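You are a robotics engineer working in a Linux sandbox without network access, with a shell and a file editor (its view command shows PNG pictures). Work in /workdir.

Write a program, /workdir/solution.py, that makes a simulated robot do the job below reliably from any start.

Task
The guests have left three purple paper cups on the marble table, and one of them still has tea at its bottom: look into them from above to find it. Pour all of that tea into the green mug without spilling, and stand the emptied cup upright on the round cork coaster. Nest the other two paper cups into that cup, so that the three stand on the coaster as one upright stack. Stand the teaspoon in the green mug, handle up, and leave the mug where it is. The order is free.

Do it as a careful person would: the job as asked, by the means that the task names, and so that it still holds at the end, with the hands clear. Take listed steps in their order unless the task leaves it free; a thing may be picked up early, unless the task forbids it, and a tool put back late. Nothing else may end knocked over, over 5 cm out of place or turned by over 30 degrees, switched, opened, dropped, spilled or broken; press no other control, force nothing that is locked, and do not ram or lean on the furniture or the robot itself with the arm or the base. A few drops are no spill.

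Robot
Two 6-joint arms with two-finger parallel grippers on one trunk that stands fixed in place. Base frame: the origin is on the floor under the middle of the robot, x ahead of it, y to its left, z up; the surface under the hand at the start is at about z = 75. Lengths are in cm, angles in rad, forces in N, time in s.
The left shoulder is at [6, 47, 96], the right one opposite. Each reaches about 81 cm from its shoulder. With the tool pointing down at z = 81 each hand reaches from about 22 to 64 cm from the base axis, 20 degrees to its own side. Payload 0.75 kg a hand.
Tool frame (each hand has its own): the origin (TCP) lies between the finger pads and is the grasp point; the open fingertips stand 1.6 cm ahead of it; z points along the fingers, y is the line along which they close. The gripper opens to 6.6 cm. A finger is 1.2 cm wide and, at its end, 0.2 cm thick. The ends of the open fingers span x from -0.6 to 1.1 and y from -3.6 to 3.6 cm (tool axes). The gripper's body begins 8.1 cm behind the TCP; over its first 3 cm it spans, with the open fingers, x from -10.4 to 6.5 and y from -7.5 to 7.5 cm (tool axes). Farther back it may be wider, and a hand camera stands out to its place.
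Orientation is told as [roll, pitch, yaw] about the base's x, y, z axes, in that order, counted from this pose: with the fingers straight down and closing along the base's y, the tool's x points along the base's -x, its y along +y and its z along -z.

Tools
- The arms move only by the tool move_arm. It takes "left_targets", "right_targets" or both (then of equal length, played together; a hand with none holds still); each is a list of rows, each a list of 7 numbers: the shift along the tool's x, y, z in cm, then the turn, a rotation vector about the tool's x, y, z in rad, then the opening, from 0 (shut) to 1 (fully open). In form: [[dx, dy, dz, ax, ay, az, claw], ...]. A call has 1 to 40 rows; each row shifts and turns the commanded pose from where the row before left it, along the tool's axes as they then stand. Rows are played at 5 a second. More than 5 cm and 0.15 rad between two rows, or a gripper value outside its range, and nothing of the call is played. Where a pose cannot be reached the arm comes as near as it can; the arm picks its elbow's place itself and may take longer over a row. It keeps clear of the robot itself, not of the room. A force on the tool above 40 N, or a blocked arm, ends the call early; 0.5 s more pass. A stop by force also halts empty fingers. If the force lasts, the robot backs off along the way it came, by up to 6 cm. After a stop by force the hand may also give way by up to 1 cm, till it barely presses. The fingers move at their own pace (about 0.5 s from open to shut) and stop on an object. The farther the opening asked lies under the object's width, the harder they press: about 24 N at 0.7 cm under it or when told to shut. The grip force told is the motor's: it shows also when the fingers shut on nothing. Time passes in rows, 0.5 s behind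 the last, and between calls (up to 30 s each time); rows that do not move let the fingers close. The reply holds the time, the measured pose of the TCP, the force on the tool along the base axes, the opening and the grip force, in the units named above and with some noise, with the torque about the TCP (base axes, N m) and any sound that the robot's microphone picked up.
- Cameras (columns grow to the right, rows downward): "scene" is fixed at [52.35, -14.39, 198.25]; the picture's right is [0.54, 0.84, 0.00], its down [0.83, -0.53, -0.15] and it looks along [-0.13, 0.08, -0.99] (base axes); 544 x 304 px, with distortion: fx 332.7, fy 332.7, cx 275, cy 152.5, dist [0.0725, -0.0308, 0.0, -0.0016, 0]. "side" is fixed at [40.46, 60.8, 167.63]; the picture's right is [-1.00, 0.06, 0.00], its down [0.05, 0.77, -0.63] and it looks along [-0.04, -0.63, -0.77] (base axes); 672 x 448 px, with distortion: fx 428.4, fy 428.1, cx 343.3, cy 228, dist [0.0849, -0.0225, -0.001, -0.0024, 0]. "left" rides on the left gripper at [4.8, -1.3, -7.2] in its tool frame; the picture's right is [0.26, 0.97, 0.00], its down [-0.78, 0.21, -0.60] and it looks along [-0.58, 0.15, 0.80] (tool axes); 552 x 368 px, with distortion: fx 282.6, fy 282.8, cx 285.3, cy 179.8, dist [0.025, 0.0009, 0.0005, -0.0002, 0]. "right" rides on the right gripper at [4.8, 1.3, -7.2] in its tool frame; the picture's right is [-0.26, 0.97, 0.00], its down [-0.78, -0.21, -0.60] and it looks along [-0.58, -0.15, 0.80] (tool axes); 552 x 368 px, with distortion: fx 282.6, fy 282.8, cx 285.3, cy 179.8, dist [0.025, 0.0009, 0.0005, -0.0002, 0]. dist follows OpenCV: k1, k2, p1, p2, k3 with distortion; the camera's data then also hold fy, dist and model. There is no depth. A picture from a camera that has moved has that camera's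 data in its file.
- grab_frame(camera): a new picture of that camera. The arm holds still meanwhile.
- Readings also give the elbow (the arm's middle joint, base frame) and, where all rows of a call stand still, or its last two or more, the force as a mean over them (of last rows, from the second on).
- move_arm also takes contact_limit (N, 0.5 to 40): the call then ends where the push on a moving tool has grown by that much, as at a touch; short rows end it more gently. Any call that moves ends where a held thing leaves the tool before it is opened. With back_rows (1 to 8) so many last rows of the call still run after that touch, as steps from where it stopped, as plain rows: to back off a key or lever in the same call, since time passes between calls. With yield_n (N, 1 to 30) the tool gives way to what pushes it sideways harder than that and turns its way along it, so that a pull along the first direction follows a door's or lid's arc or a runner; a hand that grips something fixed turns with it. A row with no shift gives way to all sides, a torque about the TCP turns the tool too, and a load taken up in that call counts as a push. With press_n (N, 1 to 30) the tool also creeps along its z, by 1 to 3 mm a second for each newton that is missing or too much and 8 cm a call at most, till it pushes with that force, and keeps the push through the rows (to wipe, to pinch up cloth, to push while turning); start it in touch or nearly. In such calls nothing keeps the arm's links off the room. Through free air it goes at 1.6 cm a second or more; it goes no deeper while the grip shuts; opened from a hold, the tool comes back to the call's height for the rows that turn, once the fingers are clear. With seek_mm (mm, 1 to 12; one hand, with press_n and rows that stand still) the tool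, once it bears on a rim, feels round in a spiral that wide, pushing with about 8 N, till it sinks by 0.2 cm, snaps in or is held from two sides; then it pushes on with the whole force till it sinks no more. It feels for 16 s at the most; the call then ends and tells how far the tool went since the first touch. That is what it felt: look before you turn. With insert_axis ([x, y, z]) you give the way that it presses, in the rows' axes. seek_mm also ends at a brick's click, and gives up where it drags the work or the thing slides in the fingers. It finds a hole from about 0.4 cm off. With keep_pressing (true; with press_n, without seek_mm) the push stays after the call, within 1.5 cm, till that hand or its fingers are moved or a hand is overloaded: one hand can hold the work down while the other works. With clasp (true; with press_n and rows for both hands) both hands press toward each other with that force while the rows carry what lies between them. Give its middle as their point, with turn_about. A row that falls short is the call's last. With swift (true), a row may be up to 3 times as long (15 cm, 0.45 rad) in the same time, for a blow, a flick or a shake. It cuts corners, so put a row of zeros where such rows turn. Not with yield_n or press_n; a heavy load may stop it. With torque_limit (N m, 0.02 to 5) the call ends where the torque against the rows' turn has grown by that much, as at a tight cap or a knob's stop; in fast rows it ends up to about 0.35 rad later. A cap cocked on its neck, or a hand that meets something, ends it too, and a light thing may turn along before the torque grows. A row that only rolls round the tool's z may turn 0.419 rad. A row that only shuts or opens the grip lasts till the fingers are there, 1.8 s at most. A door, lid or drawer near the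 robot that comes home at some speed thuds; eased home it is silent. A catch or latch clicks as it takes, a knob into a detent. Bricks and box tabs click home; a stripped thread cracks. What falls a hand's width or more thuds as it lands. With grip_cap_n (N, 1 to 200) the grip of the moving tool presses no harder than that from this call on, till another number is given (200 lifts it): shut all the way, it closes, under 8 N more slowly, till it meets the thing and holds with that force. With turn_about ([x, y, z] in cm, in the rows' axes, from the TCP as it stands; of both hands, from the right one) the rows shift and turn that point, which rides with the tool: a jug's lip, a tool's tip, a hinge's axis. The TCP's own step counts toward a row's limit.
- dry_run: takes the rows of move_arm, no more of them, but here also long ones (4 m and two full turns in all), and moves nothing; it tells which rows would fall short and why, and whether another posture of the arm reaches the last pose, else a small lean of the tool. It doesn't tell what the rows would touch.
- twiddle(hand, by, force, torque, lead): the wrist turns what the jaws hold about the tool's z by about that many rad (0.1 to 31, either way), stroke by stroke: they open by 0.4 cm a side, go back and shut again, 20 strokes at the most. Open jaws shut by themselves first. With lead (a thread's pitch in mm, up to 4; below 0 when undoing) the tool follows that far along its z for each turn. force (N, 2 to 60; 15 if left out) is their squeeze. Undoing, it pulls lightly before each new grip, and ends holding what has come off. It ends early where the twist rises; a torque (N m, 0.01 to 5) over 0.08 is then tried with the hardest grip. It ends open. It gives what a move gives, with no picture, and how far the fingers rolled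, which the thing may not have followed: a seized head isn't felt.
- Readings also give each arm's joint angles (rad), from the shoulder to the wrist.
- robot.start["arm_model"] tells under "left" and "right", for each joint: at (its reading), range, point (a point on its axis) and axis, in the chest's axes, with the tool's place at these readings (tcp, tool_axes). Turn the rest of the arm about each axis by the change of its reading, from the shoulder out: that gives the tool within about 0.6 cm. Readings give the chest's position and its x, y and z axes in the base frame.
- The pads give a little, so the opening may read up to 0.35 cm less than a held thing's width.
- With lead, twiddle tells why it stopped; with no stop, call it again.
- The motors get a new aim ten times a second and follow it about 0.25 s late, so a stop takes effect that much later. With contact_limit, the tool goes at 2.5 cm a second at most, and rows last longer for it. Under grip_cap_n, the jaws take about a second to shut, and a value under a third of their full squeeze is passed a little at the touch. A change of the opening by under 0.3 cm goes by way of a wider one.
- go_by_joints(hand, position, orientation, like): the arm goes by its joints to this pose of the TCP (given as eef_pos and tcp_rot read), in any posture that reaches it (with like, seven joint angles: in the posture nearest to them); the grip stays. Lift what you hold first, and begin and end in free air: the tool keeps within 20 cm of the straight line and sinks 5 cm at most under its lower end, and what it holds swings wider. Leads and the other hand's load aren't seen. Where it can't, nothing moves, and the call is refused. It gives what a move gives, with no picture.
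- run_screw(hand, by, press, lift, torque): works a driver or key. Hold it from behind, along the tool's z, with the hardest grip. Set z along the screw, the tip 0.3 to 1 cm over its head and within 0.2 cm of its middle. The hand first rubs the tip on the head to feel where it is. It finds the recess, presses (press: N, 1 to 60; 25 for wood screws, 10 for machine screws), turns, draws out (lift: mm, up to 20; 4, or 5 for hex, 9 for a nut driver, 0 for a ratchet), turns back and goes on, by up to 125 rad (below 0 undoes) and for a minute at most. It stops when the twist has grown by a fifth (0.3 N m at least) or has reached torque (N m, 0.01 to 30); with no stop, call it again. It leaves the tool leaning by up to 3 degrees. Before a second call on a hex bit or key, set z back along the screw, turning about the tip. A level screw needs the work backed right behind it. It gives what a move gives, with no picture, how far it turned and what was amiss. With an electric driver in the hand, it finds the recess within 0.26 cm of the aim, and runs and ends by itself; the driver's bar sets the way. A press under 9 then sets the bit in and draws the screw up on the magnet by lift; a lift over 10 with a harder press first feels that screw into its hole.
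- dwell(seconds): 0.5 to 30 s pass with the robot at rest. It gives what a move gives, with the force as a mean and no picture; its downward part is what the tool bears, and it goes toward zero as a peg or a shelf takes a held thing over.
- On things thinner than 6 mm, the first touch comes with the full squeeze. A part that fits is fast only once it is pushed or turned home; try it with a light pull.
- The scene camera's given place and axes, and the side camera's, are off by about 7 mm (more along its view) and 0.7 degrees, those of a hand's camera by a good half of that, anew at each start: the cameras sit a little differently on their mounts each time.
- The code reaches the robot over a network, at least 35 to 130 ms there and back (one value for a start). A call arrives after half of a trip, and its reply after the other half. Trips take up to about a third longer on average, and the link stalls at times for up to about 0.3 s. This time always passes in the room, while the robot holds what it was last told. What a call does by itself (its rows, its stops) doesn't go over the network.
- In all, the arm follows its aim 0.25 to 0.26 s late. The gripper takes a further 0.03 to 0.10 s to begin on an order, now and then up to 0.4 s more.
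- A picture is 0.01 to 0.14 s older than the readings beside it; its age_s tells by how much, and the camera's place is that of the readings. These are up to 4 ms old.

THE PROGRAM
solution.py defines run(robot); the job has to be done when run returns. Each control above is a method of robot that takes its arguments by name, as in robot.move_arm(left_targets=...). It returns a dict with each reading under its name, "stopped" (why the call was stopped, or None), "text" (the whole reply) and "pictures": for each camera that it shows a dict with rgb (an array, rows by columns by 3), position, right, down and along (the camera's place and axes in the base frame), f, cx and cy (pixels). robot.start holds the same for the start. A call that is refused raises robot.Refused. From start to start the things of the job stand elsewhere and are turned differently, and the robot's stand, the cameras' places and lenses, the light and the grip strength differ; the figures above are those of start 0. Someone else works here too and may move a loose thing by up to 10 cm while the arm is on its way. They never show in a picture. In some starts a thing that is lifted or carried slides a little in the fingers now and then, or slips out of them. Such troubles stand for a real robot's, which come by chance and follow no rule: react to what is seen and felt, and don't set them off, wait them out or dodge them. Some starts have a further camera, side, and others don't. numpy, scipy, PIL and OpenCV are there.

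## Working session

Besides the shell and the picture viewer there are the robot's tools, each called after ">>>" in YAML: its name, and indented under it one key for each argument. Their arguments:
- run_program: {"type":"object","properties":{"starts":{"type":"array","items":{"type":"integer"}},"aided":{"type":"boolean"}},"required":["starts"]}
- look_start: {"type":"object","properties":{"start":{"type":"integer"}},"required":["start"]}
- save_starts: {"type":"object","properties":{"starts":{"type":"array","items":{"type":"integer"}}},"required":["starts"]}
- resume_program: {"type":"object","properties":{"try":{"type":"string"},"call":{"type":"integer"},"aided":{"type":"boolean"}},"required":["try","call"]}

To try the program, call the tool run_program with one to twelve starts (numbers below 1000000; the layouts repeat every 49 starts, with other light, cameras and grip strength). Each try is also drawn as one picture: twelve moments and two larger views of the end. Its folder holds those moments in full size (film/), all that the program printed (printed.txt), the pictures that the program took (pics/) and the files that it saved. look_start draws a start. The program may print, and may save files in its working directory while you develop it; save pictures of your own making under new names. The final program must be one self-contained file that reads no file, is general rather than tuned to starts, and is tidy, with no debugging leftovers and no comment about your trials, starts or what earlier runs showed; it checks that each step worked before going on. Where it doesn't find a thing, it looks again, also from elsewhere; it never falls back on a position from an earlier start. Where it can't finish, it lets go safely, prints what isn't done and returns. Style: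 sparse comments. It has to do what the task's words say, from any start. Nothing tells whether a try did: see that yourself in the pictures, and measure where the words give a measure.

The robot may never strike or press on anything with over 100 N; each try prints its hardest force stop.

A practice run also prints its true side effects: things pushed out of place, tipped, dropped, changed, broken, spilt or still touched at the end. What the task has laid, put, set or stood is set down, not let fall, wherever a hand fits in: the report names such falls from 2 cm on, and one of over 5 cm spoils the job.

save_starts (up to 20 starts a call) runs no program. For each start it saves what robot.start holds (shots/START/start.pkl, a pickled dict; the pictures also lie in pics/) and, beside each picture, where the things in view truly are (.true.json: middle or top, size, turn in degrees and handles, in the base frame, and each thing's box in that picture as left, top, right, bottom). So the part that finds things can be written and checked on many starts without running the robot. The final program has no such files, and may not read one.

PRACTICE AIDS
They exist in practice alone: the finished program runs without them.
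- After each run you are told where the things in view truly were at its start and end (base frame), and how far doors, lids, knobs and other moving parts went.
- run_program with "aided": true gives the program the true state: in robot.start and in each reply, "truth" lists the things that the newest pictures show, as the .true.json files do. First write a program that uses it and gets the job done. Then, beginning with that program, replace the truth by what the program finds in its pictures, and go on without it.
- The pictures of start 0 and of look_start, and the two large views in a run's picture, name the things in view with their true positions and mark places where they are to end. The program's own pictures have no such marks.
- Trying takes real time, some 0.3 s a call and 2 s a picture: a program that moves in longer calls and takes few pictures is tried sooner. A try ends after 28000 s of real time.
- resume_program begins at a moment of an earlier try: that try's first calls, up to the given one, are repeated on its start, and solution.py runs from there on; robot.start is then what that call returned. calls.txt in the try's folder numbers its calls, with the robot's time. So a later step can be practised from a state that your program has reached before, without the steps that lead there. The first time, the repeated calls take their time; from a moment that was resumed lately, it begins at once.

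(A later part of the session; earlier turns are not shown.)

```bash
cd /workdir && cat src/6_scene.py src/9_job.py
```

```text
# ---------------------------------------------------------------- looking round

SWEEP = grid([35, 55], [-48, -24, 0, 24, 48], [TABLE])
MOVED_BY_OTHERS = 11.0


class Thing:
    """A round thing that stands upright; a stack of cups is known by its top one. None means not known."""

    def __init__(self, survey, kind):
        self.survey, self.kind = survey, kind
        self.has_tea, self.has_spoon = None, False
        self.count, self.stacked = 1, 0.0
        self.wet_side = np.zeros(3)  # in the base's axes; in a cup's own while it is held
        self.stands_at(np.r_[WORK_AREA.mean(0), TABLE])

    def stands_at(self, foot, doubt=8.0, height_doubt=0.04):
        self.mark = self.survey.add_mark(foot + RINGS[self.kind].height * UP, doubt, height_doubt)

    @property
    def ring(self):
        return self.survey.values[self.mark]

    @property
    def foot(self):
        return self.ring - RINGS[self.kind].height * UP

    @property
    def body(self):
        radius = RINGS[self.kind].radius + 0.4
        return np.vstack([self.ring + circle(radius, 0.2), self.foot + circle(3.1 if self.kind == "cup" else radius, 0)])

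    @property
    def points(self):
        """Points on a cup's wall, in its own axes."""
        return np.vstack([circle(cup_radius(z) + 0.2 * (z == CUP_HEIGHT), z - self.stacked * (z < CUP_HEIGHT), 10)
                          for z in np.linspace(0, CUP_HEIGHT, 7)])

    @property
    def obstacles(self):
        xy, top = self.ring[:2], self.ring[Z] + 0.2
        spoon = [] if self.has_spoon is False else [Obstacle(xy, 5.5, top + 5)]
        return {"cup": [Obstacle(xy, 4.7, top)], "coaster": [],
                "mug": [Obstacle(xy, MUG_RADIUS, top), Obstacle(xy, MUG_HANDLE_REACH, top - 1.0), *spoon]}[self.kind]


class Scene:
    """The robot, and what it knows of the things on the table."""

    def __init__(self, robot):
        self.robot, self.readings = robot, dict(robot.start)
        self.survey = Survey(robot.start)
        self.arms = [Arm(robot, self.readings, self.survey, hand) for hand in SIDE]
        self.fixed_cameras = [camera for camera in robot.start["pictures"] if camera not in SIDE]
        self.mug, self.coaster = Thing(self.survey, "mug"), Thing(self.survey, "coaster")
        self.things, self.lost = [], [Thing(self.survey, "cup") for _ in range(3)] + [self.mug, self.coaster]
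        self.places_on_table, self.doubtful_places = [], []
        self.postures_seen_from = {hand: [] for hand in SIDE}

    @property
    def cups(self):
        return [thing for thing in self.things if thing.kind == "cup"]

    def other(self, arm):
        return self.arms[1 - self.arms.index(arm)]

    def arms_by_distance(self, point):
        return sorted(self.arms, key=lambda arm: length(point - shoulder(arm.hand)))

    def planner(self, arm, opening, load=None, ignoring=()):
        obstacles = [obstacle for thing in self.things if thing not in ignoring for obstacle in thing.obstacles]
        return Planner(arm.hand, load, opening, self.other(arm), obstacles)

    def travel(self, arm, joints, opening, speed=18.0):
        planner = self.planner(arm, max(opening, arm.opening), arm.load)
        arm.follow(planner.free_path(arm.joints, joints), speed, speed / 30, opening)

    def free_places(self, room, ignoring=None):
        """Places with this much room round them, between those where things have stood."""
        corners = self.survey.values[np.array(self.places_on_table)][:, :2]
        places = grid(*(np.arange(*limits, 2.0) for limits in WORK_AREA.T), [TABLE])
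        obstacles = [Obstacle(thing.foot, MUG_HANDLE_REACH if thing.kind == "mug" else 5.5, np.inf)
                     for thing in self.things if thing is not ignoring]
        return places[(Delaunay(corners).find_simplex(places[:, :2]) >= 0) & (gap(places, obstacles) > room)]

    def aim_camera(self, arm, eyes, target):
        """Postures that show a target above the fingers from these places, and their costs."""
        along = unit(target - eyes)
        poses = at(eyes) @ turn(Z, np.arctan2(along[:, Y], along[:, X])) @ turn(Y, np.arccos(along[:, Z]))
        poses = poses[:, None] @ turn(Z, around(18)) @ turn(X, -0.24) @ inverse(self.survey.mounts[arm.hand])
        postures = joints_for(arm.hand, poses.reshape(-1, 4, 4))
        return postures, self.planner(arm, FULL_OPENING).cost(postures[:, None], need=3.0)

    def park(self, arm, watching=None):
        """Draw a hand, if it is empty, back beside its shoulder, with its camera on a point."""
        target = np.r_[WORK_AREA.mean(0), TABLE] if watching is None else watching
        postures, cost = self.aim_camera(arm, shoulder(arm.hand) + grid([20, 24], [-6 * SIDE[arm.hand]], [24]), target)
        posture = postures[np.argmin(cost + 0.3 * length(postures - [0, -0.4, 1.6, 0, 1.5, 0]))]
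        if arm.load is None and length(posture - arm.joints) > 0.15:
            self.travel(arm, posture, FULL_OPENING)

    def look(self, camera):
        view = View(camera, self.robot.grab_frame(camera=camera)["pictures"][camera])
        self.survey.correct(view)
        for arm in self.arms:
            if arm.hand == camera:
                for shape, side in product(FINGER_SHAPES, (1, -1)):
                    view.block(apply(arm.pose, (shape + [0, arm.opening / 2, 0]) * [1, side, 1]))
            else:
                view.block_balls(*arm_balls(arm.hand, arm.joints, arm.opening))
        return view

    def look_at(self, arm, target, distances, tilts):
        """A hand camera's view of a point from a posture unlike the earlier ones; None if there is none."""
        distance, tilt, heading = grid(distances, tilts, around(12)).T
        eyes = target + distance[:, None] * vector(np.sin(tilt) * np.cos(heading), np.sin(tilt) * np.sin(heading),
                                                   np.cos(tilt))
        postures, cost = self.aim_camera(arm, eyes, target)
        if arm.load is not None or not np.isfinite(cost).any():
            return None
        earlier = self.postures_seen_from[arm.hand]
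        cost += 0.25 * length(postures - arm.joints)
        if earlier:
            novelty = length((postures[:, None] - np.array(earlier)) * [1, 1, 1, 1, 1.5, 0.5]).min(1)
            cost -= 1.2 * np.minimum(novelty, 1.3)
        earlier.append(postures[np.argmin(cost)])
        self.travel(arm, earlier[-1], FULL_OPENING)
        return self.look(arm.hand)

    def unhidden(self, view, thing):
        """The view with all blocked that may hide the thing's ring."""
        reach = length((thing.ring - view.eye)[:2])
        return view.without([apply(arm.pose, arm.load) for arm in self.arms if arm.load is not None]
                            + [other.body for other in self.things if other.ring[Z] > thing.ring[Z] + 0.5
                               and length((other.ring - view.eye)[:2]) < reach + 4])

    def move(self, thing, place):
        """Note that a thing stands near a new place, on the table or, if it is a cup, perhaps on the coaster."""
        on_coaster = thing.kind == "cup" and self.coaster in self.things and length((place - self.coaster.foot)[:2]) < 8
        thing.stands_at(np.r_[place[:2], TABLE + thing.stacked + COASTER_HEIGHT * on_coaster], 8.0, 0.04 + 0.4 * on_coaster)

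    def sight(self, view, thing, leeway=0.0):
        """Whether the view shows the thing, which may have moved by the leeway; None if its place is hidden."""
        ring = RINGS[thing.kind]
        clear = self.unhidden(view, thing)
        missed = False if clear.shows(thing.ring + circle(ring.radius + ring.bead, 0, 24)).mean() > 0.5 else None
        doubt = np.sqrt(np.linalg.eigvalsh(self.survey.forecast(view, thing.mark)[1])[-1])
        rise = min(2 * doubt, 4.0) if view.camera in SIDE else 0.0
        others = [other.foot for other in self.things if other is not thing and "coaster" not in (other.kind, thing.kind)]
        fits = find_ring(clear, thing.kind, thing.foot, min(1 + 4 * doubt, 9) + leeway, rise, others)
        if not fits:
            return missed
        if self.survey.surprise(view, thing.kind, fits[0], thing.mark) > 5:
            if not leeway or fits[0].support < 1.02 - 0.25 * fits[0].seen:
                return missed
            self.move(thing, origin(fits[0].pose))
        self.survey.add_sighting(view, thing.kind, fits[0], thing.mark)
        return True

    def track(self, thing, views):
        """Sight a thing about where it was or, if no view shows it there, farther off."""
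        good_views, missed = [], None
        for view in views:
            seen = self.sight(view, thing, 0.5)
            if seen:
                return True
            if view.camera in self.fixed_cameras or length(thing.ring - view.eye) < 60:
                good_views.append(view)
                missed = missed if seen is None else False
        return any(self.sight(view, thing, MOVED_BY_OTHERS) for view in good_views) or missed

    def sight_all(self, view):
        for thing in sorted(self.things, key=lambda thing: length(view.project(thing.ring) - view.centre)):
            self.sight(view, thing)

    def discover(self, view):
        """Find the lost things, as far as the view shows them."""
        self.sight_all(view)
        for kind in RINGS:
            lost = [thing for thing in self.lost if thing.kind == kind]
            taken = [thing.foot for thing in self.things if (thing.kind == "coaster") == (kind == "coaster")]
            if kind == "cup" and view.camera in self.fixed_cameras:
                taken += self.doubtful_places
            fits = find_ring(view, kind, np.r_[WORK_AREA.mean(0), TABLE], 80, 0, taken, len(lost)) if lost else []
            for fit in (fit for fit in fits if fit.support > 0.85 and fit.seen > 0.6):
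                thing = lost.pop(np.argmin([length(thing.foot - origin(fit.pose)) for thing in lost]))
                self.lost.remove(thing)
                self.things.append(thing)
                self.move(thing, origin(fit.pose))
                self.places_on_table.append(thing.mark)
                self.survey.add_sighting(copy(view), kind, fit, thing.mark)

    def find_lost(self):
        for camera in self.fixed_cameras:
            self.discover(self.look(camera))
        for target in SWEEP:
            arm = self.arms_by_distance(target)[0]
            view = self.look_at(arm, target, [40, 45], [0.2, 0.4, 0.6]) if self.lost else None
            if view:
                self.park(arm)
                self.discover(view)
        if self.lost:
            raise Setback("not found standing: " + ", ".join(thing.kind for thing in self.lost))

    def calibrate(self, arm):
        """Look at the things within reach from unlike postures."""
        near = sorted(self.things, key=lambda thing: length(thing.ring - shoulder(arm.hand)))
        near = near[:max(2, sum(length(thing.ring - shoulder(arm.hand)) < 62 for thing in near))]
        for i in range(5):
            target = (near[i % len(near)].ring + near[(i + 1) % len(near)].ring) / 2
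            view = self.look_at(arm, target, [28, 36, 44], [0.3, 0.6, 0.9])
            if view:
                self.sight_all(view)

    def refresh(self):
        """Follow the things that have been moved; gives those that are not found where they should show."""
        look = cache(self.look)
        return [thing for thing in sorted(self.things, key=lambda thing: thing is self.coaster)
                if not self.covered(thing) and self.track(thing, map(look, [*self.fixed_cameras, *SIDE])) is False]

    def covered(self, thing):
        return thing is self.coaster and any(length((cup.foot - thing.foot)[:2]) < 5 for cup in self.cups)

    def lose(self, thing):
        self.things.remove(thing)
        self.lost.append(thing)

    def look_again(self):
        for thing in self.refresh():
            self.lose(thing)

    def confirm(self, thing, arm):
        """Find a thing anew while an arm keeps still; tells how far it lies from where it was believed to be."""
        before, helper = thing.foot, self.other(arm)
        seen = self.track(thing, map(self.look, [arm.hand, *self.fixed_cameras, helper.hand]))
        for _ in range(2):
            if seen is False:
                view = self.look_at(helper, thing.ring, [28, 38, 48, 58], [0.4, 0.7, 1.0])
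                seen = bool(view and self.track(thing, [view]))
                self.park(helper, thing.ring)
        if seen is False:
            raise Setback(f"the {thing.kind} is no longer where it was")
        return length(thing.foot - before)

    def inspect(self, thing):
        """Look into a vessel from above, to place it exactly and to see if it holds tea; gives the view."""
        for arm in 2 * self.arms_by_distance(thing.ring):
            view = self.look_at(arm, thing.ring, [18, 22, 26], [0.05, 0.15, 0.25])
            if not view:
                continue
            seen = self.track(thing, [view])
            if seen:
                self.sight_all(view)
            self.park(arm)
            has_tea = shows_tea(view, thing.kind, thing.foot) if seen else None
            if has_tea is not None:
                thing.has_tea = has_tea
                return view
            self.confirm(thing, arm)
        raise Setback(f"no view into the {thing.kind}")


# ---------------------------------------------------------------- the job

MOST_STEPS, MOST_SETBACKS, ON_COASTER = 45, 8, 1.9


class Job:
    def __init__(self, robot):
        self.scene = Scene(robot)
        self.cups, self.spoon = CupHandler(self.scene), SpoonHandler(self.scene)
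        self.uncalibrated = list(self.scene.arms)
        self.tea_cup = None

    def calibrate(self):
        self.scene.calibrate(self.uncalibrated[0])
        self.scene.park(self.uncalibrated.pop(0))

    def find_tea(self):
        """Look into each cup; one that the close look does not bear out is searched for anew."""
        for cup in self.scene.cups:
            try:
                self.scene.inspect(cup)
            except Setback:
                self.scene.lose(cup)
                self.scene.doubtful_places.append(cup.foot)
                raise
        with_tea = [cup for cup in self.scene.cups if cup.has_tea]
        if len(with_tea) != 1:
            raise Setback(f"{len(with_tea)} cups seem to hold tea")
        self.tea_cup = with_tea[0]

    def pour(self):
        scene, cups, mug = self.scene, self.cups, self.scene.mug
        route = cups.fetch(self.tea_cup, pouring_into(mug))
        for step, spin in enumerate(POUR[:, 3]):
            cups.move_to(at(mug.foot) @ route[step], 4.0, spin, 0.7 if step else 0.35)
            cups.check_grip()
            if step == 1 and scene.confirm(mug, cups.arm) > 1.0:
                raise Setback("the mug has been moved")
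        scene.readings.update(scene.robot.dwell(seconds=4))
        self.tea_cup.has_tea, self.tea_cup.wet_side = None, unit(cups.pose[Z, :3] * [-1, -1, 0])
        cups.back_off()

    def stand_on_coaster(self):
        cup, coaster = self.tea_cup, self.scene.coaster
        route = self.cups.fetch(cup, standing_on(coaster, cup.stacked + COASTER_HEIGHT))
        self.cups.set_down(at(coaster.foot) @ route[-1])
        self.scene.look_again()

    def on_coaster(self):
        cup, coaster, things = self.tea_cup, self.scene.coaster, self.scene.things
        return cup in things and coaster in things and length((cup.foot - coaster.foot)[:2]) < ON_COASTER

    def check_pour(self):
        self.scene.inspect(self.scene.mug)
        self.scene.inspect(self.tea_cup)

    def nest_one(self):
        """The cup's foot slides down the wet side, to wipe off drops that would jam between the walls."""
        scene, cups, stack = self.scene, self.cups, self.tea_cup
        cup = cups.cup or min((cup for cup in scene.cups if cup is not stack), key=lambda cup: length(cup.foot - stack.foot))
        route = cups.fetch(cup, lowering_onto(stack, CUP_HEIGHT + 2, CUP_HEIGHT + 1, 14, 10, 6, 2.5))
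        cups.move_to(at(stack.foot) @ route[1])
        cups.check_grip()
        if scene.confirm(stack, cups.arm) > 0.7:
            raise Setback("the stack has been moved")
        for pose in route[2:-1]:
            cups.move_to(at(stack.foot + stack.wet_side * CUP_TAPER * (pose[Z, 3] - NESTED_HEIGHT)) @ pose)
        fingertips = apply(inverse(cups.grip), grid([-0.6, 1.1], [0], [FINGERTIP]))
        height = max(CUP_HEIGHT - fingertips[:, Z].min() + 0.75, 2.2)
        cups.move_to(at(stack.foot + height * UP) @ turn(Z, heading_of(route[0])), 2.0, within=0.3, corrections=2)
        cups.release(scene.lost)

    def find_lost(self):
        """A missing cup is in the stack if that has grown; else it is searched for like the other things."""
        scene, stack = self.scene, self.tea_cup
        cups = [thing for thing in scene.lost if thing.kind == "cup"]
        if cups and stack in scene.things:
            base = TABLE + COASTER_HEIGHT * self.on_coaster()
            stack.stands_at(np.r_[stack.foot[:2], base + stack.stacked + 1.0], 1.5, 1.5)
            scene.inspect(stack)
            if stack.foot[Z] - base > stack.stacked + 0.7:
                stack.count, stack.stacked, stack.wet_side = stack.count + 1, stack.foot[Z] - base, cups[-1].wet_side
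                scene.lost.remove(cups[-1])
        if scene.lost:
            scene.find_lost()

    def next_cup_step(self):
        cup, held = self.tea_cup, self.cups.cup
        if self.scene.lost:
            return self.find_lost
        if self.uncalibrated:
            return self.calibrate
        if cup is None:
            return self.find_tea
        if cup.has_tea:
            return self.pour
        if held in (cup, None) and not self.on_coaster():
            return self.stand_on_coaster
        if cup.has_tea is None:
            return self.check_pour
        return self.nest_one if cup.count < 3 else None

    def check_mug(self):
        """Look for the spoon in the tea, if need be from several sides, as a reflection may hide it."""
        scene, mug = self.scene, self.scene.mug
        mug.has_spoon = any(shows_handle_in_tea(scene.inspect(mug), mug.foot) and mug.has_tea for _ in range(3))

    def next_spoon_step(self):
        mug = self.scene.mug
        if mug.has_spoon or mug.has_tea is False:
            return None
        if mug in self.scene.lost:
            return self.find_lost
        return self.check_mug if None in (mug.has_tea, mug.has_spoon) else self.spoon.stand_in_mug

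    def take_stock(self):
        """Get the arms clear, see what they still hold and look at the table anew."""
        if self.cups.cup:
            self.cups.recover()
        if self.spoon.arm:
            self.spoon.recover()
        for arm in self.scene.arms:
            if arm.load is None and arm.pose[Z, 3] < TABLE + 22:
                arm.open(max(arm.opening, 3.2))
                arm.rise(6.0)
            self.scene.park(arm)
        if self.scene.things:
            self.scene.look_again()

    def let_go(self):
        with suppress(Setback):
            self.take_stock()
        with suppress(Setback):
            if self.cups.cup:
                self.cups.put_aside(self.cups.arm)
            if self.spoon.arm:
                self.spoon.put(self.spoon.aside(self.spoon.arm))
            self.take_stock()

    def work_through(self, next_step, step=None):
        """Take step after step till none is left; after too many setbacks, put down what is held."""
        setbacks = 0
        for _ in range(MOST_STEPS):
            step = step or next_step()
            if step is None:
                return
            try:
                step()
                step = None
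            except Setback as setback:
                print("Setback:", setback)
                step, setbacks = self.take_stock, setbacks + 1
                if setbacks > MOST_SETBACKS:
                    break
        self.let_go()

    def not_done(self):
        cup, mug = self.tea_cup, self.scene.mug
        parts = {"pouring the tea into the mug": cup and cup.has_tea is False and mug.has_tea,
                 "standing the emptied cup on the coaster": self.on_coaster(),
                 "nesting the other two cups": cup and cup.count == 3 and cup.stacked < 2 * NESTED_HEIGHT + 2.2,
                 "standing the teaspoon in the mug": mug.has_spoon}
        return [part for part, done in parts.items() if not done]


def run(robot):
    job = Job(robot)
    job.work_through(job.next_cup_step, job.take_stock)
    job.work_through(job.next_spoon_step)
    if not job.not_done():
        job.work_through(job.next_cup_step, job.take_stock)
    print("Not done: " + "; ".join(job.not_done()) if job.not_done() else "All done.")
```

```bash
cd /workdir && cat src/1_geometry.py src/2_vision.py
```

```text
"""Pour the tea into the mug, nest the paper cups on the coaster, stand the spoon in the mug.

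Lengths are in cm, angles in rad and poses are 4x4 matrices. The arms and the cameras are
calibrated against each other on the round edges of the cups, the mug and the coaster.
"""
from collections import namedtuple
from contextlib import suppress
from copy import copy
from functools import cache
from itertools import product

import cv2
import numpy as np
from scipy.ndimage import map_coordinates, maximum_filter1d
from scipy.spatial import Delaunay
from scipy.spatial.transform import Rotation

X, Y, Z = 0, 1, 2
UP = np.array([0.0, 0.0, 1.0])
TABLE = 75.0
WORK_AREA = np.array([[20.0, -68.0], [80.0, 72.0]])
PLATFORM_FRONT, PLATFORM_TOP = 19.7, 83.5

Ring = namedtuple("Ring", "radius bead height")
RINGS = {"cup": Ring(4.46, 0.19, 15.31), "mug": Ring(3.74, 0.1, 9.4), "coaster": Ring(4.8, 0.27, 0.33)}
CUP_HEIGHT, CUP_FOOT, CUP_TAPER, BAND_HEIGHT, NESTED_HEIGHT = 15.5, 2.88, 0.1, 13.04, 1.3
MUG_HEIGHT, MUG_RADIUS, MUG_HANDLE_REACH = 9.5, 3.9, 7.7
COASTER_HEIGHT = 0.6

SIDE = {"left": -1, "right": 1}
UPPER_ARM, ELBOW_OFFSET, FOREARM, WRIST_TO_TCP = 30.0, 6.0, 30.0, 19.97
JOINT_MIN = np.array([-1.9, -1.3, 0.45, -2.9, 0.25, -2.93])
JOINT_MAX = np.array([1.9, 1.15, 2.7, 2.9, 2.08, 2.93])
FULL_OPENING, FINGERTIP, PAD_MIDDLE = 6.6, 1.6, 0.25


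class Setback(Exception):
    """A step did not work out; it may be tried again after a fresh look."""


# ---------------------------------------------------------------- geometry

def turn(axis, angle):
    angle = np.asarray(angle, float)
    i, j = (axis + 1) % 3, (axis + 2) % 3
    pose = np.zeros(angle.shape + (4, 4)) + np.eye(4)
    pose[..., i, i] = pose[..., j, j] = np.cos(angle)
    pose[..., j, i] = np.sin(angle)
    pose[..., i, j] = -pose[..., j, i]
    return pose


def vector(*parts):
    return np.stack(np.broadcast_arrays(*parts), -1).astype(float)


def at(point):
    pose = np.zeros(np.shape(point)[:-1] + (4, 4)) + np.eye(4)
    pose[..., :3, 3] = point
    return pose


def shift(x, y, z):
    return at(vector(x, y, z))


def nudge(step):
    """Poses from shifts and rotation vectors."""
    pose = at(step[..., :3])
    turns = Rotation.from_rotvec(np.array(step[..., 3:]).reshape(-1, 3))
    pose[..., :3, :3] = turns.as_matrix().reshape(step.shape[:-1] + (3, 3))
    return pose


def rotation_vector(pose):
    turns = Rotation.from_matrix(np.array(pose[..., :3, :3]).reshape(-1, 3, 3))
    return turns.as_rotvec().reshape(pose.shape[:-2] + (3,))


def heading_of(pose):
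    """The part of a pose's turn that is about the upright."""
    return np.arctan2(pose[Y, X] - pose[X, Y], pose[X, X] + pose[Y, Y])


def raised(pose, height):
    return shift(0, 0, height) @ pose


def origin(pose):
    return pose[..., :3, 3]


def apply(pose, points):
    return points @ np.swapaxes(pose[..., :3, :3], -1, -2) + pose[..., None, :3, 3]


def inverse(pose):
    return np.linalg.inv(pose)


def length(v):
    return np.linalg.norm(v, axis=-1)


def unit(v):
    return v / (length(v)[..., None] + 1e-9)


def around(count):
    return np.arange(count) * 2 * np.pi / count


def circle(radius, z, count=16):
    return vector(radius * np.cos(around(count)), radius * np.sin(around(count)), z)


def grid(*axes):
    return np.stack(np.meshgrid(*axes, indexing="ij"), -1).reshape(-1, len(axes)).astype(float)


def span(reach, step):
    count = int(reach / step)
    return np.arange(-count, count + 1) * step


def apart(pose, other, points):
    """How far a thing's points lie apart, at most, in two poses."""
    return length(apply(pose, points) - apply(other, points)).max()


def glide(start, goal, steps=12):
    share = np.linspace(0, 1, steps + 1)[:, None]
    poses = start @ nudge(share * np.r_[0, 0, 0, rotation_vector(inverse(start) @ goal)])
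    poses[:, :3, 3] = origin(start) + share * (origin(goal) - origin(start))
    return poses


def midway(pose, other):
    return glide(pose, other, 2)[1]


def cheapest(costs, most=None):
    """Indices of the finite costs, lowest first."""
    return np.argsort(costs)[:np.isfinite(costs).sum()][:most]


def cup_radius(z):
    return CUP_FOOT + CUP_TAPER * z


def cup_grip(hand, lean, depth):
    """The cup's pose in the tool's axes when its wall is pinched; it hangs where the hand's camera sees it."""
    slant = np.maximum(0.157 - 0.04 * depth, CUP_TAPER)  # the rolled rim props a shallow pinch off the wall
    wall = shift(0.15 * depth - cup_radius(CUP_HEIGHT), 0, CUP_HEIGHT - depth) @ turn(Y, -slant)
    return inverse(wall @ turn(Z, SIDE[hand] * np.pi / 2) @ turn(Y, np.pi - lean) @ shift(-PAD_MIDDLE, 0, 0))


def shoulder(hand):
    return np.array([6.0, -47.0 * SIDE[hand], 96.0])


def links(hand, q):
    """Poses of the upper arm, the forearm and the tool."""
    s = SIDE[hand]
    upper = at(shoulder(hand)) @ turn(Z, s * q[..., 0]) @ turn(Y, q[..., 1])
    fore = upper @ shift(ELBOW_OFFSET, 0, UPPER_ARM) @ turn(Y, q[..., 2])
    wrist = turn(Z, s * q[..., 3]) @ turn(Y, q[..., 4]) @ turn(Z, s * q[..., 5])
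    return upper, fore, fore @ shift(0, 0, FOREARM) @ wrist @ shift(0, 0, WRIST_TO_TCP)


def tool_pose(hand, q):
    return links(hand, q)[2]


def joints_for(hand, pose):
    """Joint angles for tool poses; beyond reach the elbow comes out under its limit."""
    s = SIDE[hand]
    wrist = origin(pose) - WRIST_TO_TCP * pose[..., :3, Z] - shoulder(hand)
    upper, skew = np.hypot(ELBOW_OFFSET, UPPER_ARM), np.arctan2(ELBOW_OFFSET, UPPER_ARM)
    heading = np.arctan2(wrist[..., Y], wrist[..., X])
    bend = np.arccos(np.clip((length(wrist) ** 2 - upper ** 2 - FOREARM ** 2) / (2 * upper * FOREARM), -1, 1))
    pitch = (np.arctan2(length(wrist[..., :2]), wrist[..., Z])
             - np.arctan2(FOREARM * np.sin(bend), upper + FOREARM * np.cos(bend)))
    rest = turn(Y, -pitch - bend) @ turn(Z, -heading) @ pose
    return vector(s * heading, pitch - skew, bend + skew, s * np.arctan2(rest[..., 1, 2], rest[..., 0, 2]),
                  np.arccos(np.clip(rest[..., 2, 2], -1, 1)), s * np.arctan2(rest[..., 2, 1], -rest[..., 2, 0]))


# ---------------------------------------------------------------- vision

Fit = namedtuple("Fit", "pose covariance seen support")
Line = namedtuple("Line", "points normals channel taps weights bloom")
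EDGE_BLOOM = 0.22
CHANNELS = {
    "light": lambda r, g, b: (r + g) / 2,
    "warm": lambda r, g, b: 200 * (r - b) / (r + b + 30),
    "green": lambda r, g, b: 200 * (g - np.maximum(r, b)) / (g + 30),
    "tea": lambda r, g, b: (r + 1) * (b + 1) / (g + 1) ** 2,
    "red": lambda r, g, b: (r + 1) / (g + 1),
    "glare": lambda r, g, b: cv2.dilate(g, np.ones((9, 9), np.uint8)),
}


def camera_pose(picture):
    u, _, vt = np.linalg.svd(np.array([picture["right"], picture["down"], picture["along"]], float).T)
    pose = at(np.asarray(picture["position"], float))
    pose[:3, :3] = u @ vt
    return pose


def sample(image, pixels):
    return map_coordinates(image, [pixels[..., 1], pixels[..., 0]], order=1, mode="nearest")


class View:
    """A picture, where it was taken from, and which parts of it are known to be blocked."""

    def __init__(self, camera, picture):
        self.camera = camera
        self.rgb = np.asarray(picture["rgb"], np.float32)
        self.told_pose = self.pose = camera_pose(picture)
        self.focal = np.array([picture["f"], picture.get("fy", picture["f"])], float)
        self.centre = np.array([picture["cx"], picture["cy"]], float)
        self.distortion = picture.get("dist", np.zeros(5))
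        self.blocked = np.zeros(self.rgb.shape[:2], np.uint8)
        self.channels = {}

    @property
    def eye(self):
        return origin(self.pose)

    def channel(self, name, blur=0.7):
        key = name, round(blur, 1)
        if key not in self.channels:
            self.channels[key] = CHANNELS[name](*cv2.split(cv2.GaussianBlur(self.rgb, (0, 0), key[1])))
        return self.channels[key]

    def depth(self, points):
        return (points - self.eye) @ self.pose[:3, Z]

    def pixels_per_cm(self, points):
        return self.focal[0] / np.maximum(self.depth(points), 5.0)

    def project(self, points):
        local = (points - self.eye) @ self.pose[:3, :3]
        x, y = (local[..., i] / np.maximum(local[..., Z], 0.3) for i in (X, Y))
        k1, k2, p1, p2, k3 = self.distortion
        r2 = np.minimum(x * x + y * y, 2.0)
        gain = 1 + r2 * (k1 + r2 * (k2 + r2 * k3)) + 2 * (p1 * y + p2 * x) * (r2 < 2)
        return vector(x * gain + p2 * r2, y * gain + p1 * r2) * self.focal + self.centre

    def shows(self, points):
        u, v = np.moveaxis(np.rint(self.project(points)).astype(int), -1, 0)
        rows, columns = self.blocked.shape
        inside = (u > 2) & (u < columns - 3) & (v > 2) & (v < rows - 3) & (self.depth(points) > 1)
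        return inside & (self.blocked[v * inside, u * inside] == 0)

    def block(self, corners):
        corners = corners[self.depth(corners) > 0.3]
        if len(corners) > 2:
            cv2.fillConvexPoly(self.blocked, cv2.convexHull(np.rint(self.project(corners)).astype(np.int32)), 1)

    def block_balls(self, centres, radii):
        for centre, radius in zip(centres, radii):
            self.block(centre + circle(radius, 0, 8) @ self.pose[:3, :3].T)

    def without(self, bodies):
        """The same view with these bodies blocked too."""
        view = copy(self)
        view.blocked = self.blocked.copy()
        for corners in bodies:
            view.block(corners)
        return view

    def values(self, name, points, blur=0.7):
        return sample(self.channel(name, blur), self.project(points[self.shows(points)]))


def ring_edge(view, kind, poses, count):
    """The outer edge of a round thing's ring, at poses of its foot."""
    ring = RINGS[kind]
    eye = apply(inverse(poses), view.eye[None])
    points = circle(ring.radius, ring.height, count)
    out = unit(np.cross(points - eye, np.cross(UP, circle(1, 0, count)))) * np.sign(eye[..., 2:] - ring.height)
    normals = unit((out @ np.swapaxes(poses[..., :3, :3], -1, -2) @ view.pose[:3, :3])[..., :2])
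    return Line(apply(poses, points + ring.bead * out), normals, "warm" if kind == "coaster" else "light",
                np.ones(normals.shape) * [-1, 1], np.array([1, -1]), EDGE_BLOOM)


def gold_band(view, poses, count):
    """The middle of the double stripe round a cup, where it faces the camera."""
    eye = apply(inverse(poses), view.eye[None])
    under_rim = cup_radius(BAND_HEIGHT) + 0.25 * np.maximum(eye[..., Z] - BAND_HEIGHT, 0)
    half = np.arccos(np.minimum(under_rim / length(eye[..., :2]), 0.99))
    angle = np.arctan2(eye[..., Y], eye[..., X]) + half * np.linspace(-0.75, 0.75, count)
    points, above, beside = (apply(poses, vector(cup_radius(z) * np.cos(a), cup_radius(z) * np.sin(a), z))
                             for a, z in ((angle, BAND_HEIGHT), (angle, BAND_HEIGHT + 0.19), (angle + 0.01, BAND_HEIGHT)))
    normals = unit(view.project(beside) - view.project(points))[..., ::-1] * [1, -1]
    stripe = ((view.project(above) - view.project(points)) * normals).sum(-1, keepdims=True)
    return Line(points, normals, "warm", stripe * [-3, -1, 1, 3], np.array([-0.5, 0.5, 0.5, -0.5]), 0.0)


def line_levels(view, line, width, blur):
    pixels = view.project(line.points)[..., None, :] + line.normals[..., None, :] * line.taps[..., None] * width
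    return sample(view.channel(line.channel, blur), pixels)


def score_poses(view, kind, poses):
    count = 24
    edge = ring_edge(view, kind, poses, count)
    blur = float(np.clip(np.round(0.25 * np.median(view.pixels_per_cm(edge.points))), 0.8, 6))
    shown = view.shows(edge.points)
    contrast = np.clip(line_levels(view, edge, 1.3 * blur, blur) @ edge.weights, -25, 25) * shown
    return contrast.sum(-1) / np.sqrt(count * np.maximum(shown.sum(-1), count / 3))


def trace_line(view, line, reach):
    """How far each point misses the picture's line, how it moves with the probes, and how plain the line is."""
    pixels, normal, scale = view.project(line.points), line.normals[0], view.pixels_per_cm(line.points[0])
    offsets = np.maximum(reach * scale, 2.0)[:, None] * np.linspace(-1, 1, 33)
    across = offsets[:, :, None, None] + line.taps[0][:, None, :, None]
    image = view.channel(line.channel, 0.7 if scale.mean() < 12 else 1.2)
    levels = sample(image, pixels[0][:, None, None] + normal[:, None, None] * across)
    response = levels @ line.weights
    peaks = np.where(response == maximum_filter1d(response, 5), response, 0)
    best = np.argmax(peaks / (np.abs(levels[..., -1]) + 30) * (1 - 0.3 * np.linspace(-1, 1, 33) ** 2), 1)[:, None]
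    miss, strength = (np.take_along_axis(a, best, 1)[:, 0] for a in (offsets - line.bloom, response))
    return miss, ((pixels[1:] - pixels[0]) * normal).sum(-1).T, strength, scale, view.shows(line.points[0])


def refine(view, kind, pose, slack, pinch=None):
    """Pull an outline onto the picture. The slack is about its ring's centre, or about a held cup's pinch."""
    pivot = shift(0, 0, RINGS[kind].height) if pinch is None else at(pinch)
    probes = np.vstack([np.zeros(6), np.diag([0.01] * 3 + [0.001] * 3)])
    prior = np.diag(1 / np.square(slack))
    step = np.zeros(6)
    for reach in (0.8, 0.6, 0.4, 0.3, 0.2, 0.2) if pinch is None else (0.4, 0.3, 0.2, 0.2, 0.15):
        poses = pose @ pivot @ nudge(step + probes) @ inverse(pivot)
        lines = [ring_edge(view, kind, poses, 96)] + ([] if pinch is None else [gold_band(view, poses, 16)])
        miss, motion, strength, scale, shown = map(np.concatenate, zip(*(trace_line(view, line, reach) for line in lines)))
        jacobian, usable, tolerance = motion / probes.sum(0), shown & (strength > 6), np.maximum(0.8, 0.08 * scale)
        change = np.zeros(6)
        for _ in range(5):
            weight = usable / (1 + ((miss - jacobian @ change) / (3 * reach * tolerance)) ** 2)
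            information = jacobian.T * weight @ jacobian + prior
            change = np.linalg.solve(information, jacobian.T @ (weight * miss) - prior @ step)
        step = step + change
    agreeing = usable & (np.abs(miss - jacobian @ change) < tolerance)
    parts = [np.s_[:96], np.s_[96:]][:len(lines)]
    return Fit(pose @ pivot @ nudge(step) @ inverse(pivot), np.linalg.inv(information), shown[:96].mean(),
               np.mean([agreeing[part].sum() / max(shown[part].sum(), 6) for part in parts]))


def looks_like(view, kind, pose):
    ring = RINGS[kind]

    def level(name, points, share=50):
        values = view.values(name, apply(pose, points))
        return np.percentile(values, share) if len(values) > 5 else np.nan

    warm_as_cork = 35 if view.camera in SIDE else np.median(view.channel("warm")) + 31
    inside = np.vstack([circle(f * ring.radius, ring.height, 32) for f in (0.6, 0.75, 0.9)])
    if kind == "coaster":
        return level("warm", inside, 25) > warm_as_cork and level("light", inside, 15) > 45
    rim = circle(ring.radius - 0.1, ring.height, 48)
    if not (level("warm", rim) < warm_as_cork and level("light", rim, 70) > 65 and level("light", inside, 25) < 225):
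        return False
    if kind == "mug":
        body = np.vstack([circle(r, z, 96) for r, z in ((4, 2), (4, 5), (5, 8), (6, 8))])
        return level("green", body, 98.5) > 25
    return True


def find_ring(view, kind, foot, reach, rise=0.0, avoid=(), most=1):
    """Fits of upright things with their foot within `reach` sideways and `rise` in height of a point."""
    across = span(reach, 0.45 if reach < 20 else 0.7)
    feet = foot + grid(across, across, span(rise, 1.2))
    feet = feet[length(feet[:, :2] - foot[:2]) <= reach]
    feet = feet[((feet[:, :2] > WORK_AREA[0] - rise) & (feet[:, :2] < WORK_AREA[1] + rise)).all(1)]
    for other in avoid:
        feet = feet[length(feet[:, :2] - other[:2]) > 6]
    feet = feet[view.shows(feet[:, None] + circle(RINGS[kind].radius, RINGS[kind].height, 12)).mean(1) > 0.25]
    if not len(feet):
        return []
    scores = score_poses(view, kind, at(feet))
    slack = (3, 3, 3, 0.15, 0.15, 1e-3) if view.camera in SIDE else (3, 3, 3, 0.03, 0.03, 1e-3)
    fits = []
    for _ in range(2 * most + (2 if reach < 20 else 8)):
        best = np.argmax(scores)
        if scores[best] < 6 or len(fits) == most:
            break
        fit = refine(view, kind, at(feet[best]), slack)
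        found = origin(fit.pose)
        height_doubt = rise + 0.8 + 4e-4 * length(found - view.eye) * abs(view.eye[Z] - found[Z])
        good = (fit.seen > 0.3 and fit.support > 0.85 - 0.2 * fit.seen and abs(found[Z] - foot[Z]) < height_doubt
                and fit.pose[Z, Z] > 0.97 and all(length((found - other)[:2]) > 6 for other in avoid)
                and looks_like(view, kind, fit.pose))
        if good:
            fits.append(fit)
        scores[length(feet[:, :2] - feet[best, :2]) < (7 if good else 1.5)] = 0
    return fits


def held_cup_scores(view, poses, blur):
    """How plainly the rim and the band both show, at each pose."""
    score = 1.0
    for line, width in ((ring_edge(view, "cup", poses, 48), 1.3 * blur), (gold_band(view, poses, 12), 1.0)):
        levels = line_levels(view, line, width, blur)
        contrast = np.clip(levels @ line.weights / (np.abs(levels[..., -1]) + 30), 0, 3)
        shown = view.shows(line.points)
        score = score * (np.sqrt(contrast) * shown).sum(-1) / np.maximum(shown.sum(-1), 7)
    return score


def find_held_cup(view, tool, expected):
    """The pose in the tool's axes of the cup between the fingers, or None if there is none."""
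    lean, depth, sideways = grid(np.arange(-0.3, 0.95, 0.04), np.arange(-1.0, 2.6, 0.12), [-0.2, 0, 0.2]).T
    grips = cup_grip(view.camera, lean, depth) @ shift(0, sideways, 0)
    fits = [refine(view, "cup", tool @ grip, (0.08, 0.15, 0.4, 0.06, 0.012, 1e-3), origin(inverse(grip)))
            for grip in [expected, *grips[np.argsort(-held_cup_scores(view, tool @ grips, 2.0))[:5]]]]
    fit = max(fits, key=lambda fit: held_cup_scores(view, fit.pose, 1.2) * fit.support ** 2)
    pinch = origin(inverse(fit.pose) @ tool @ shift(PAD_MIDDLE, 0, 0))
    if fit.seen < 0.1 or fit.support < 0.7 or pinch[Z] > CUP_HEIGHT + FINGERTIP:
        return None
    return inverse(tool) @ fit.pose @ turn(Z, np.arctan2(-pinch[Y], -pinch[X]))


def seen_through_mouth(view, kind, foot, radius, height):
    """Points of a level disc in a vessel, as far as the wall does not hide them."""
    mouth = RINGS[kind]
    points = foot + grid(span(radius, 0.15), span(radius, 0.15), [height])
    through = points + (view.eye - points) * ((mouth.height - height) / (view.eye[Z] - points[:, 2:]))
    return points[(length((points - foot)[:, :2]) < radius) & (length((through - foot)[:, :2]) < mouth.radius - 0.7)]


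def shows_tea(view, kind, foot):
    """Whether a vessel's floor has the tint of tea against its wall; None if too little of it is seen."""
    floor = view.values("tea", seen_through_mouth(view, kind, foot, 2.1, 1.5), 2.0)
    wall = view.values("tea", foot + circle(RINGS[kind].radius - 0.5, RINGS[kind].height), 2.0)
    return bool(np.median(floor) > 1.25 * np.median(wall)) if len(floor) > 200 and len(wall) else None


def shows_handle_in_tea(view, mug_foot):
    """Whether something grey, other than a lamp's reflection, cuts into the tea in the mug."""
    tea = seen_through_mouth(view, "mug", mug_foot, 2.7, 3.5)
    grey = (view.values("red", tea) < 1.3) & (view.values("light", tea) > 25) & (view.values("glare", tea) < 170)
    return bool(grey.sum() > 22)
```

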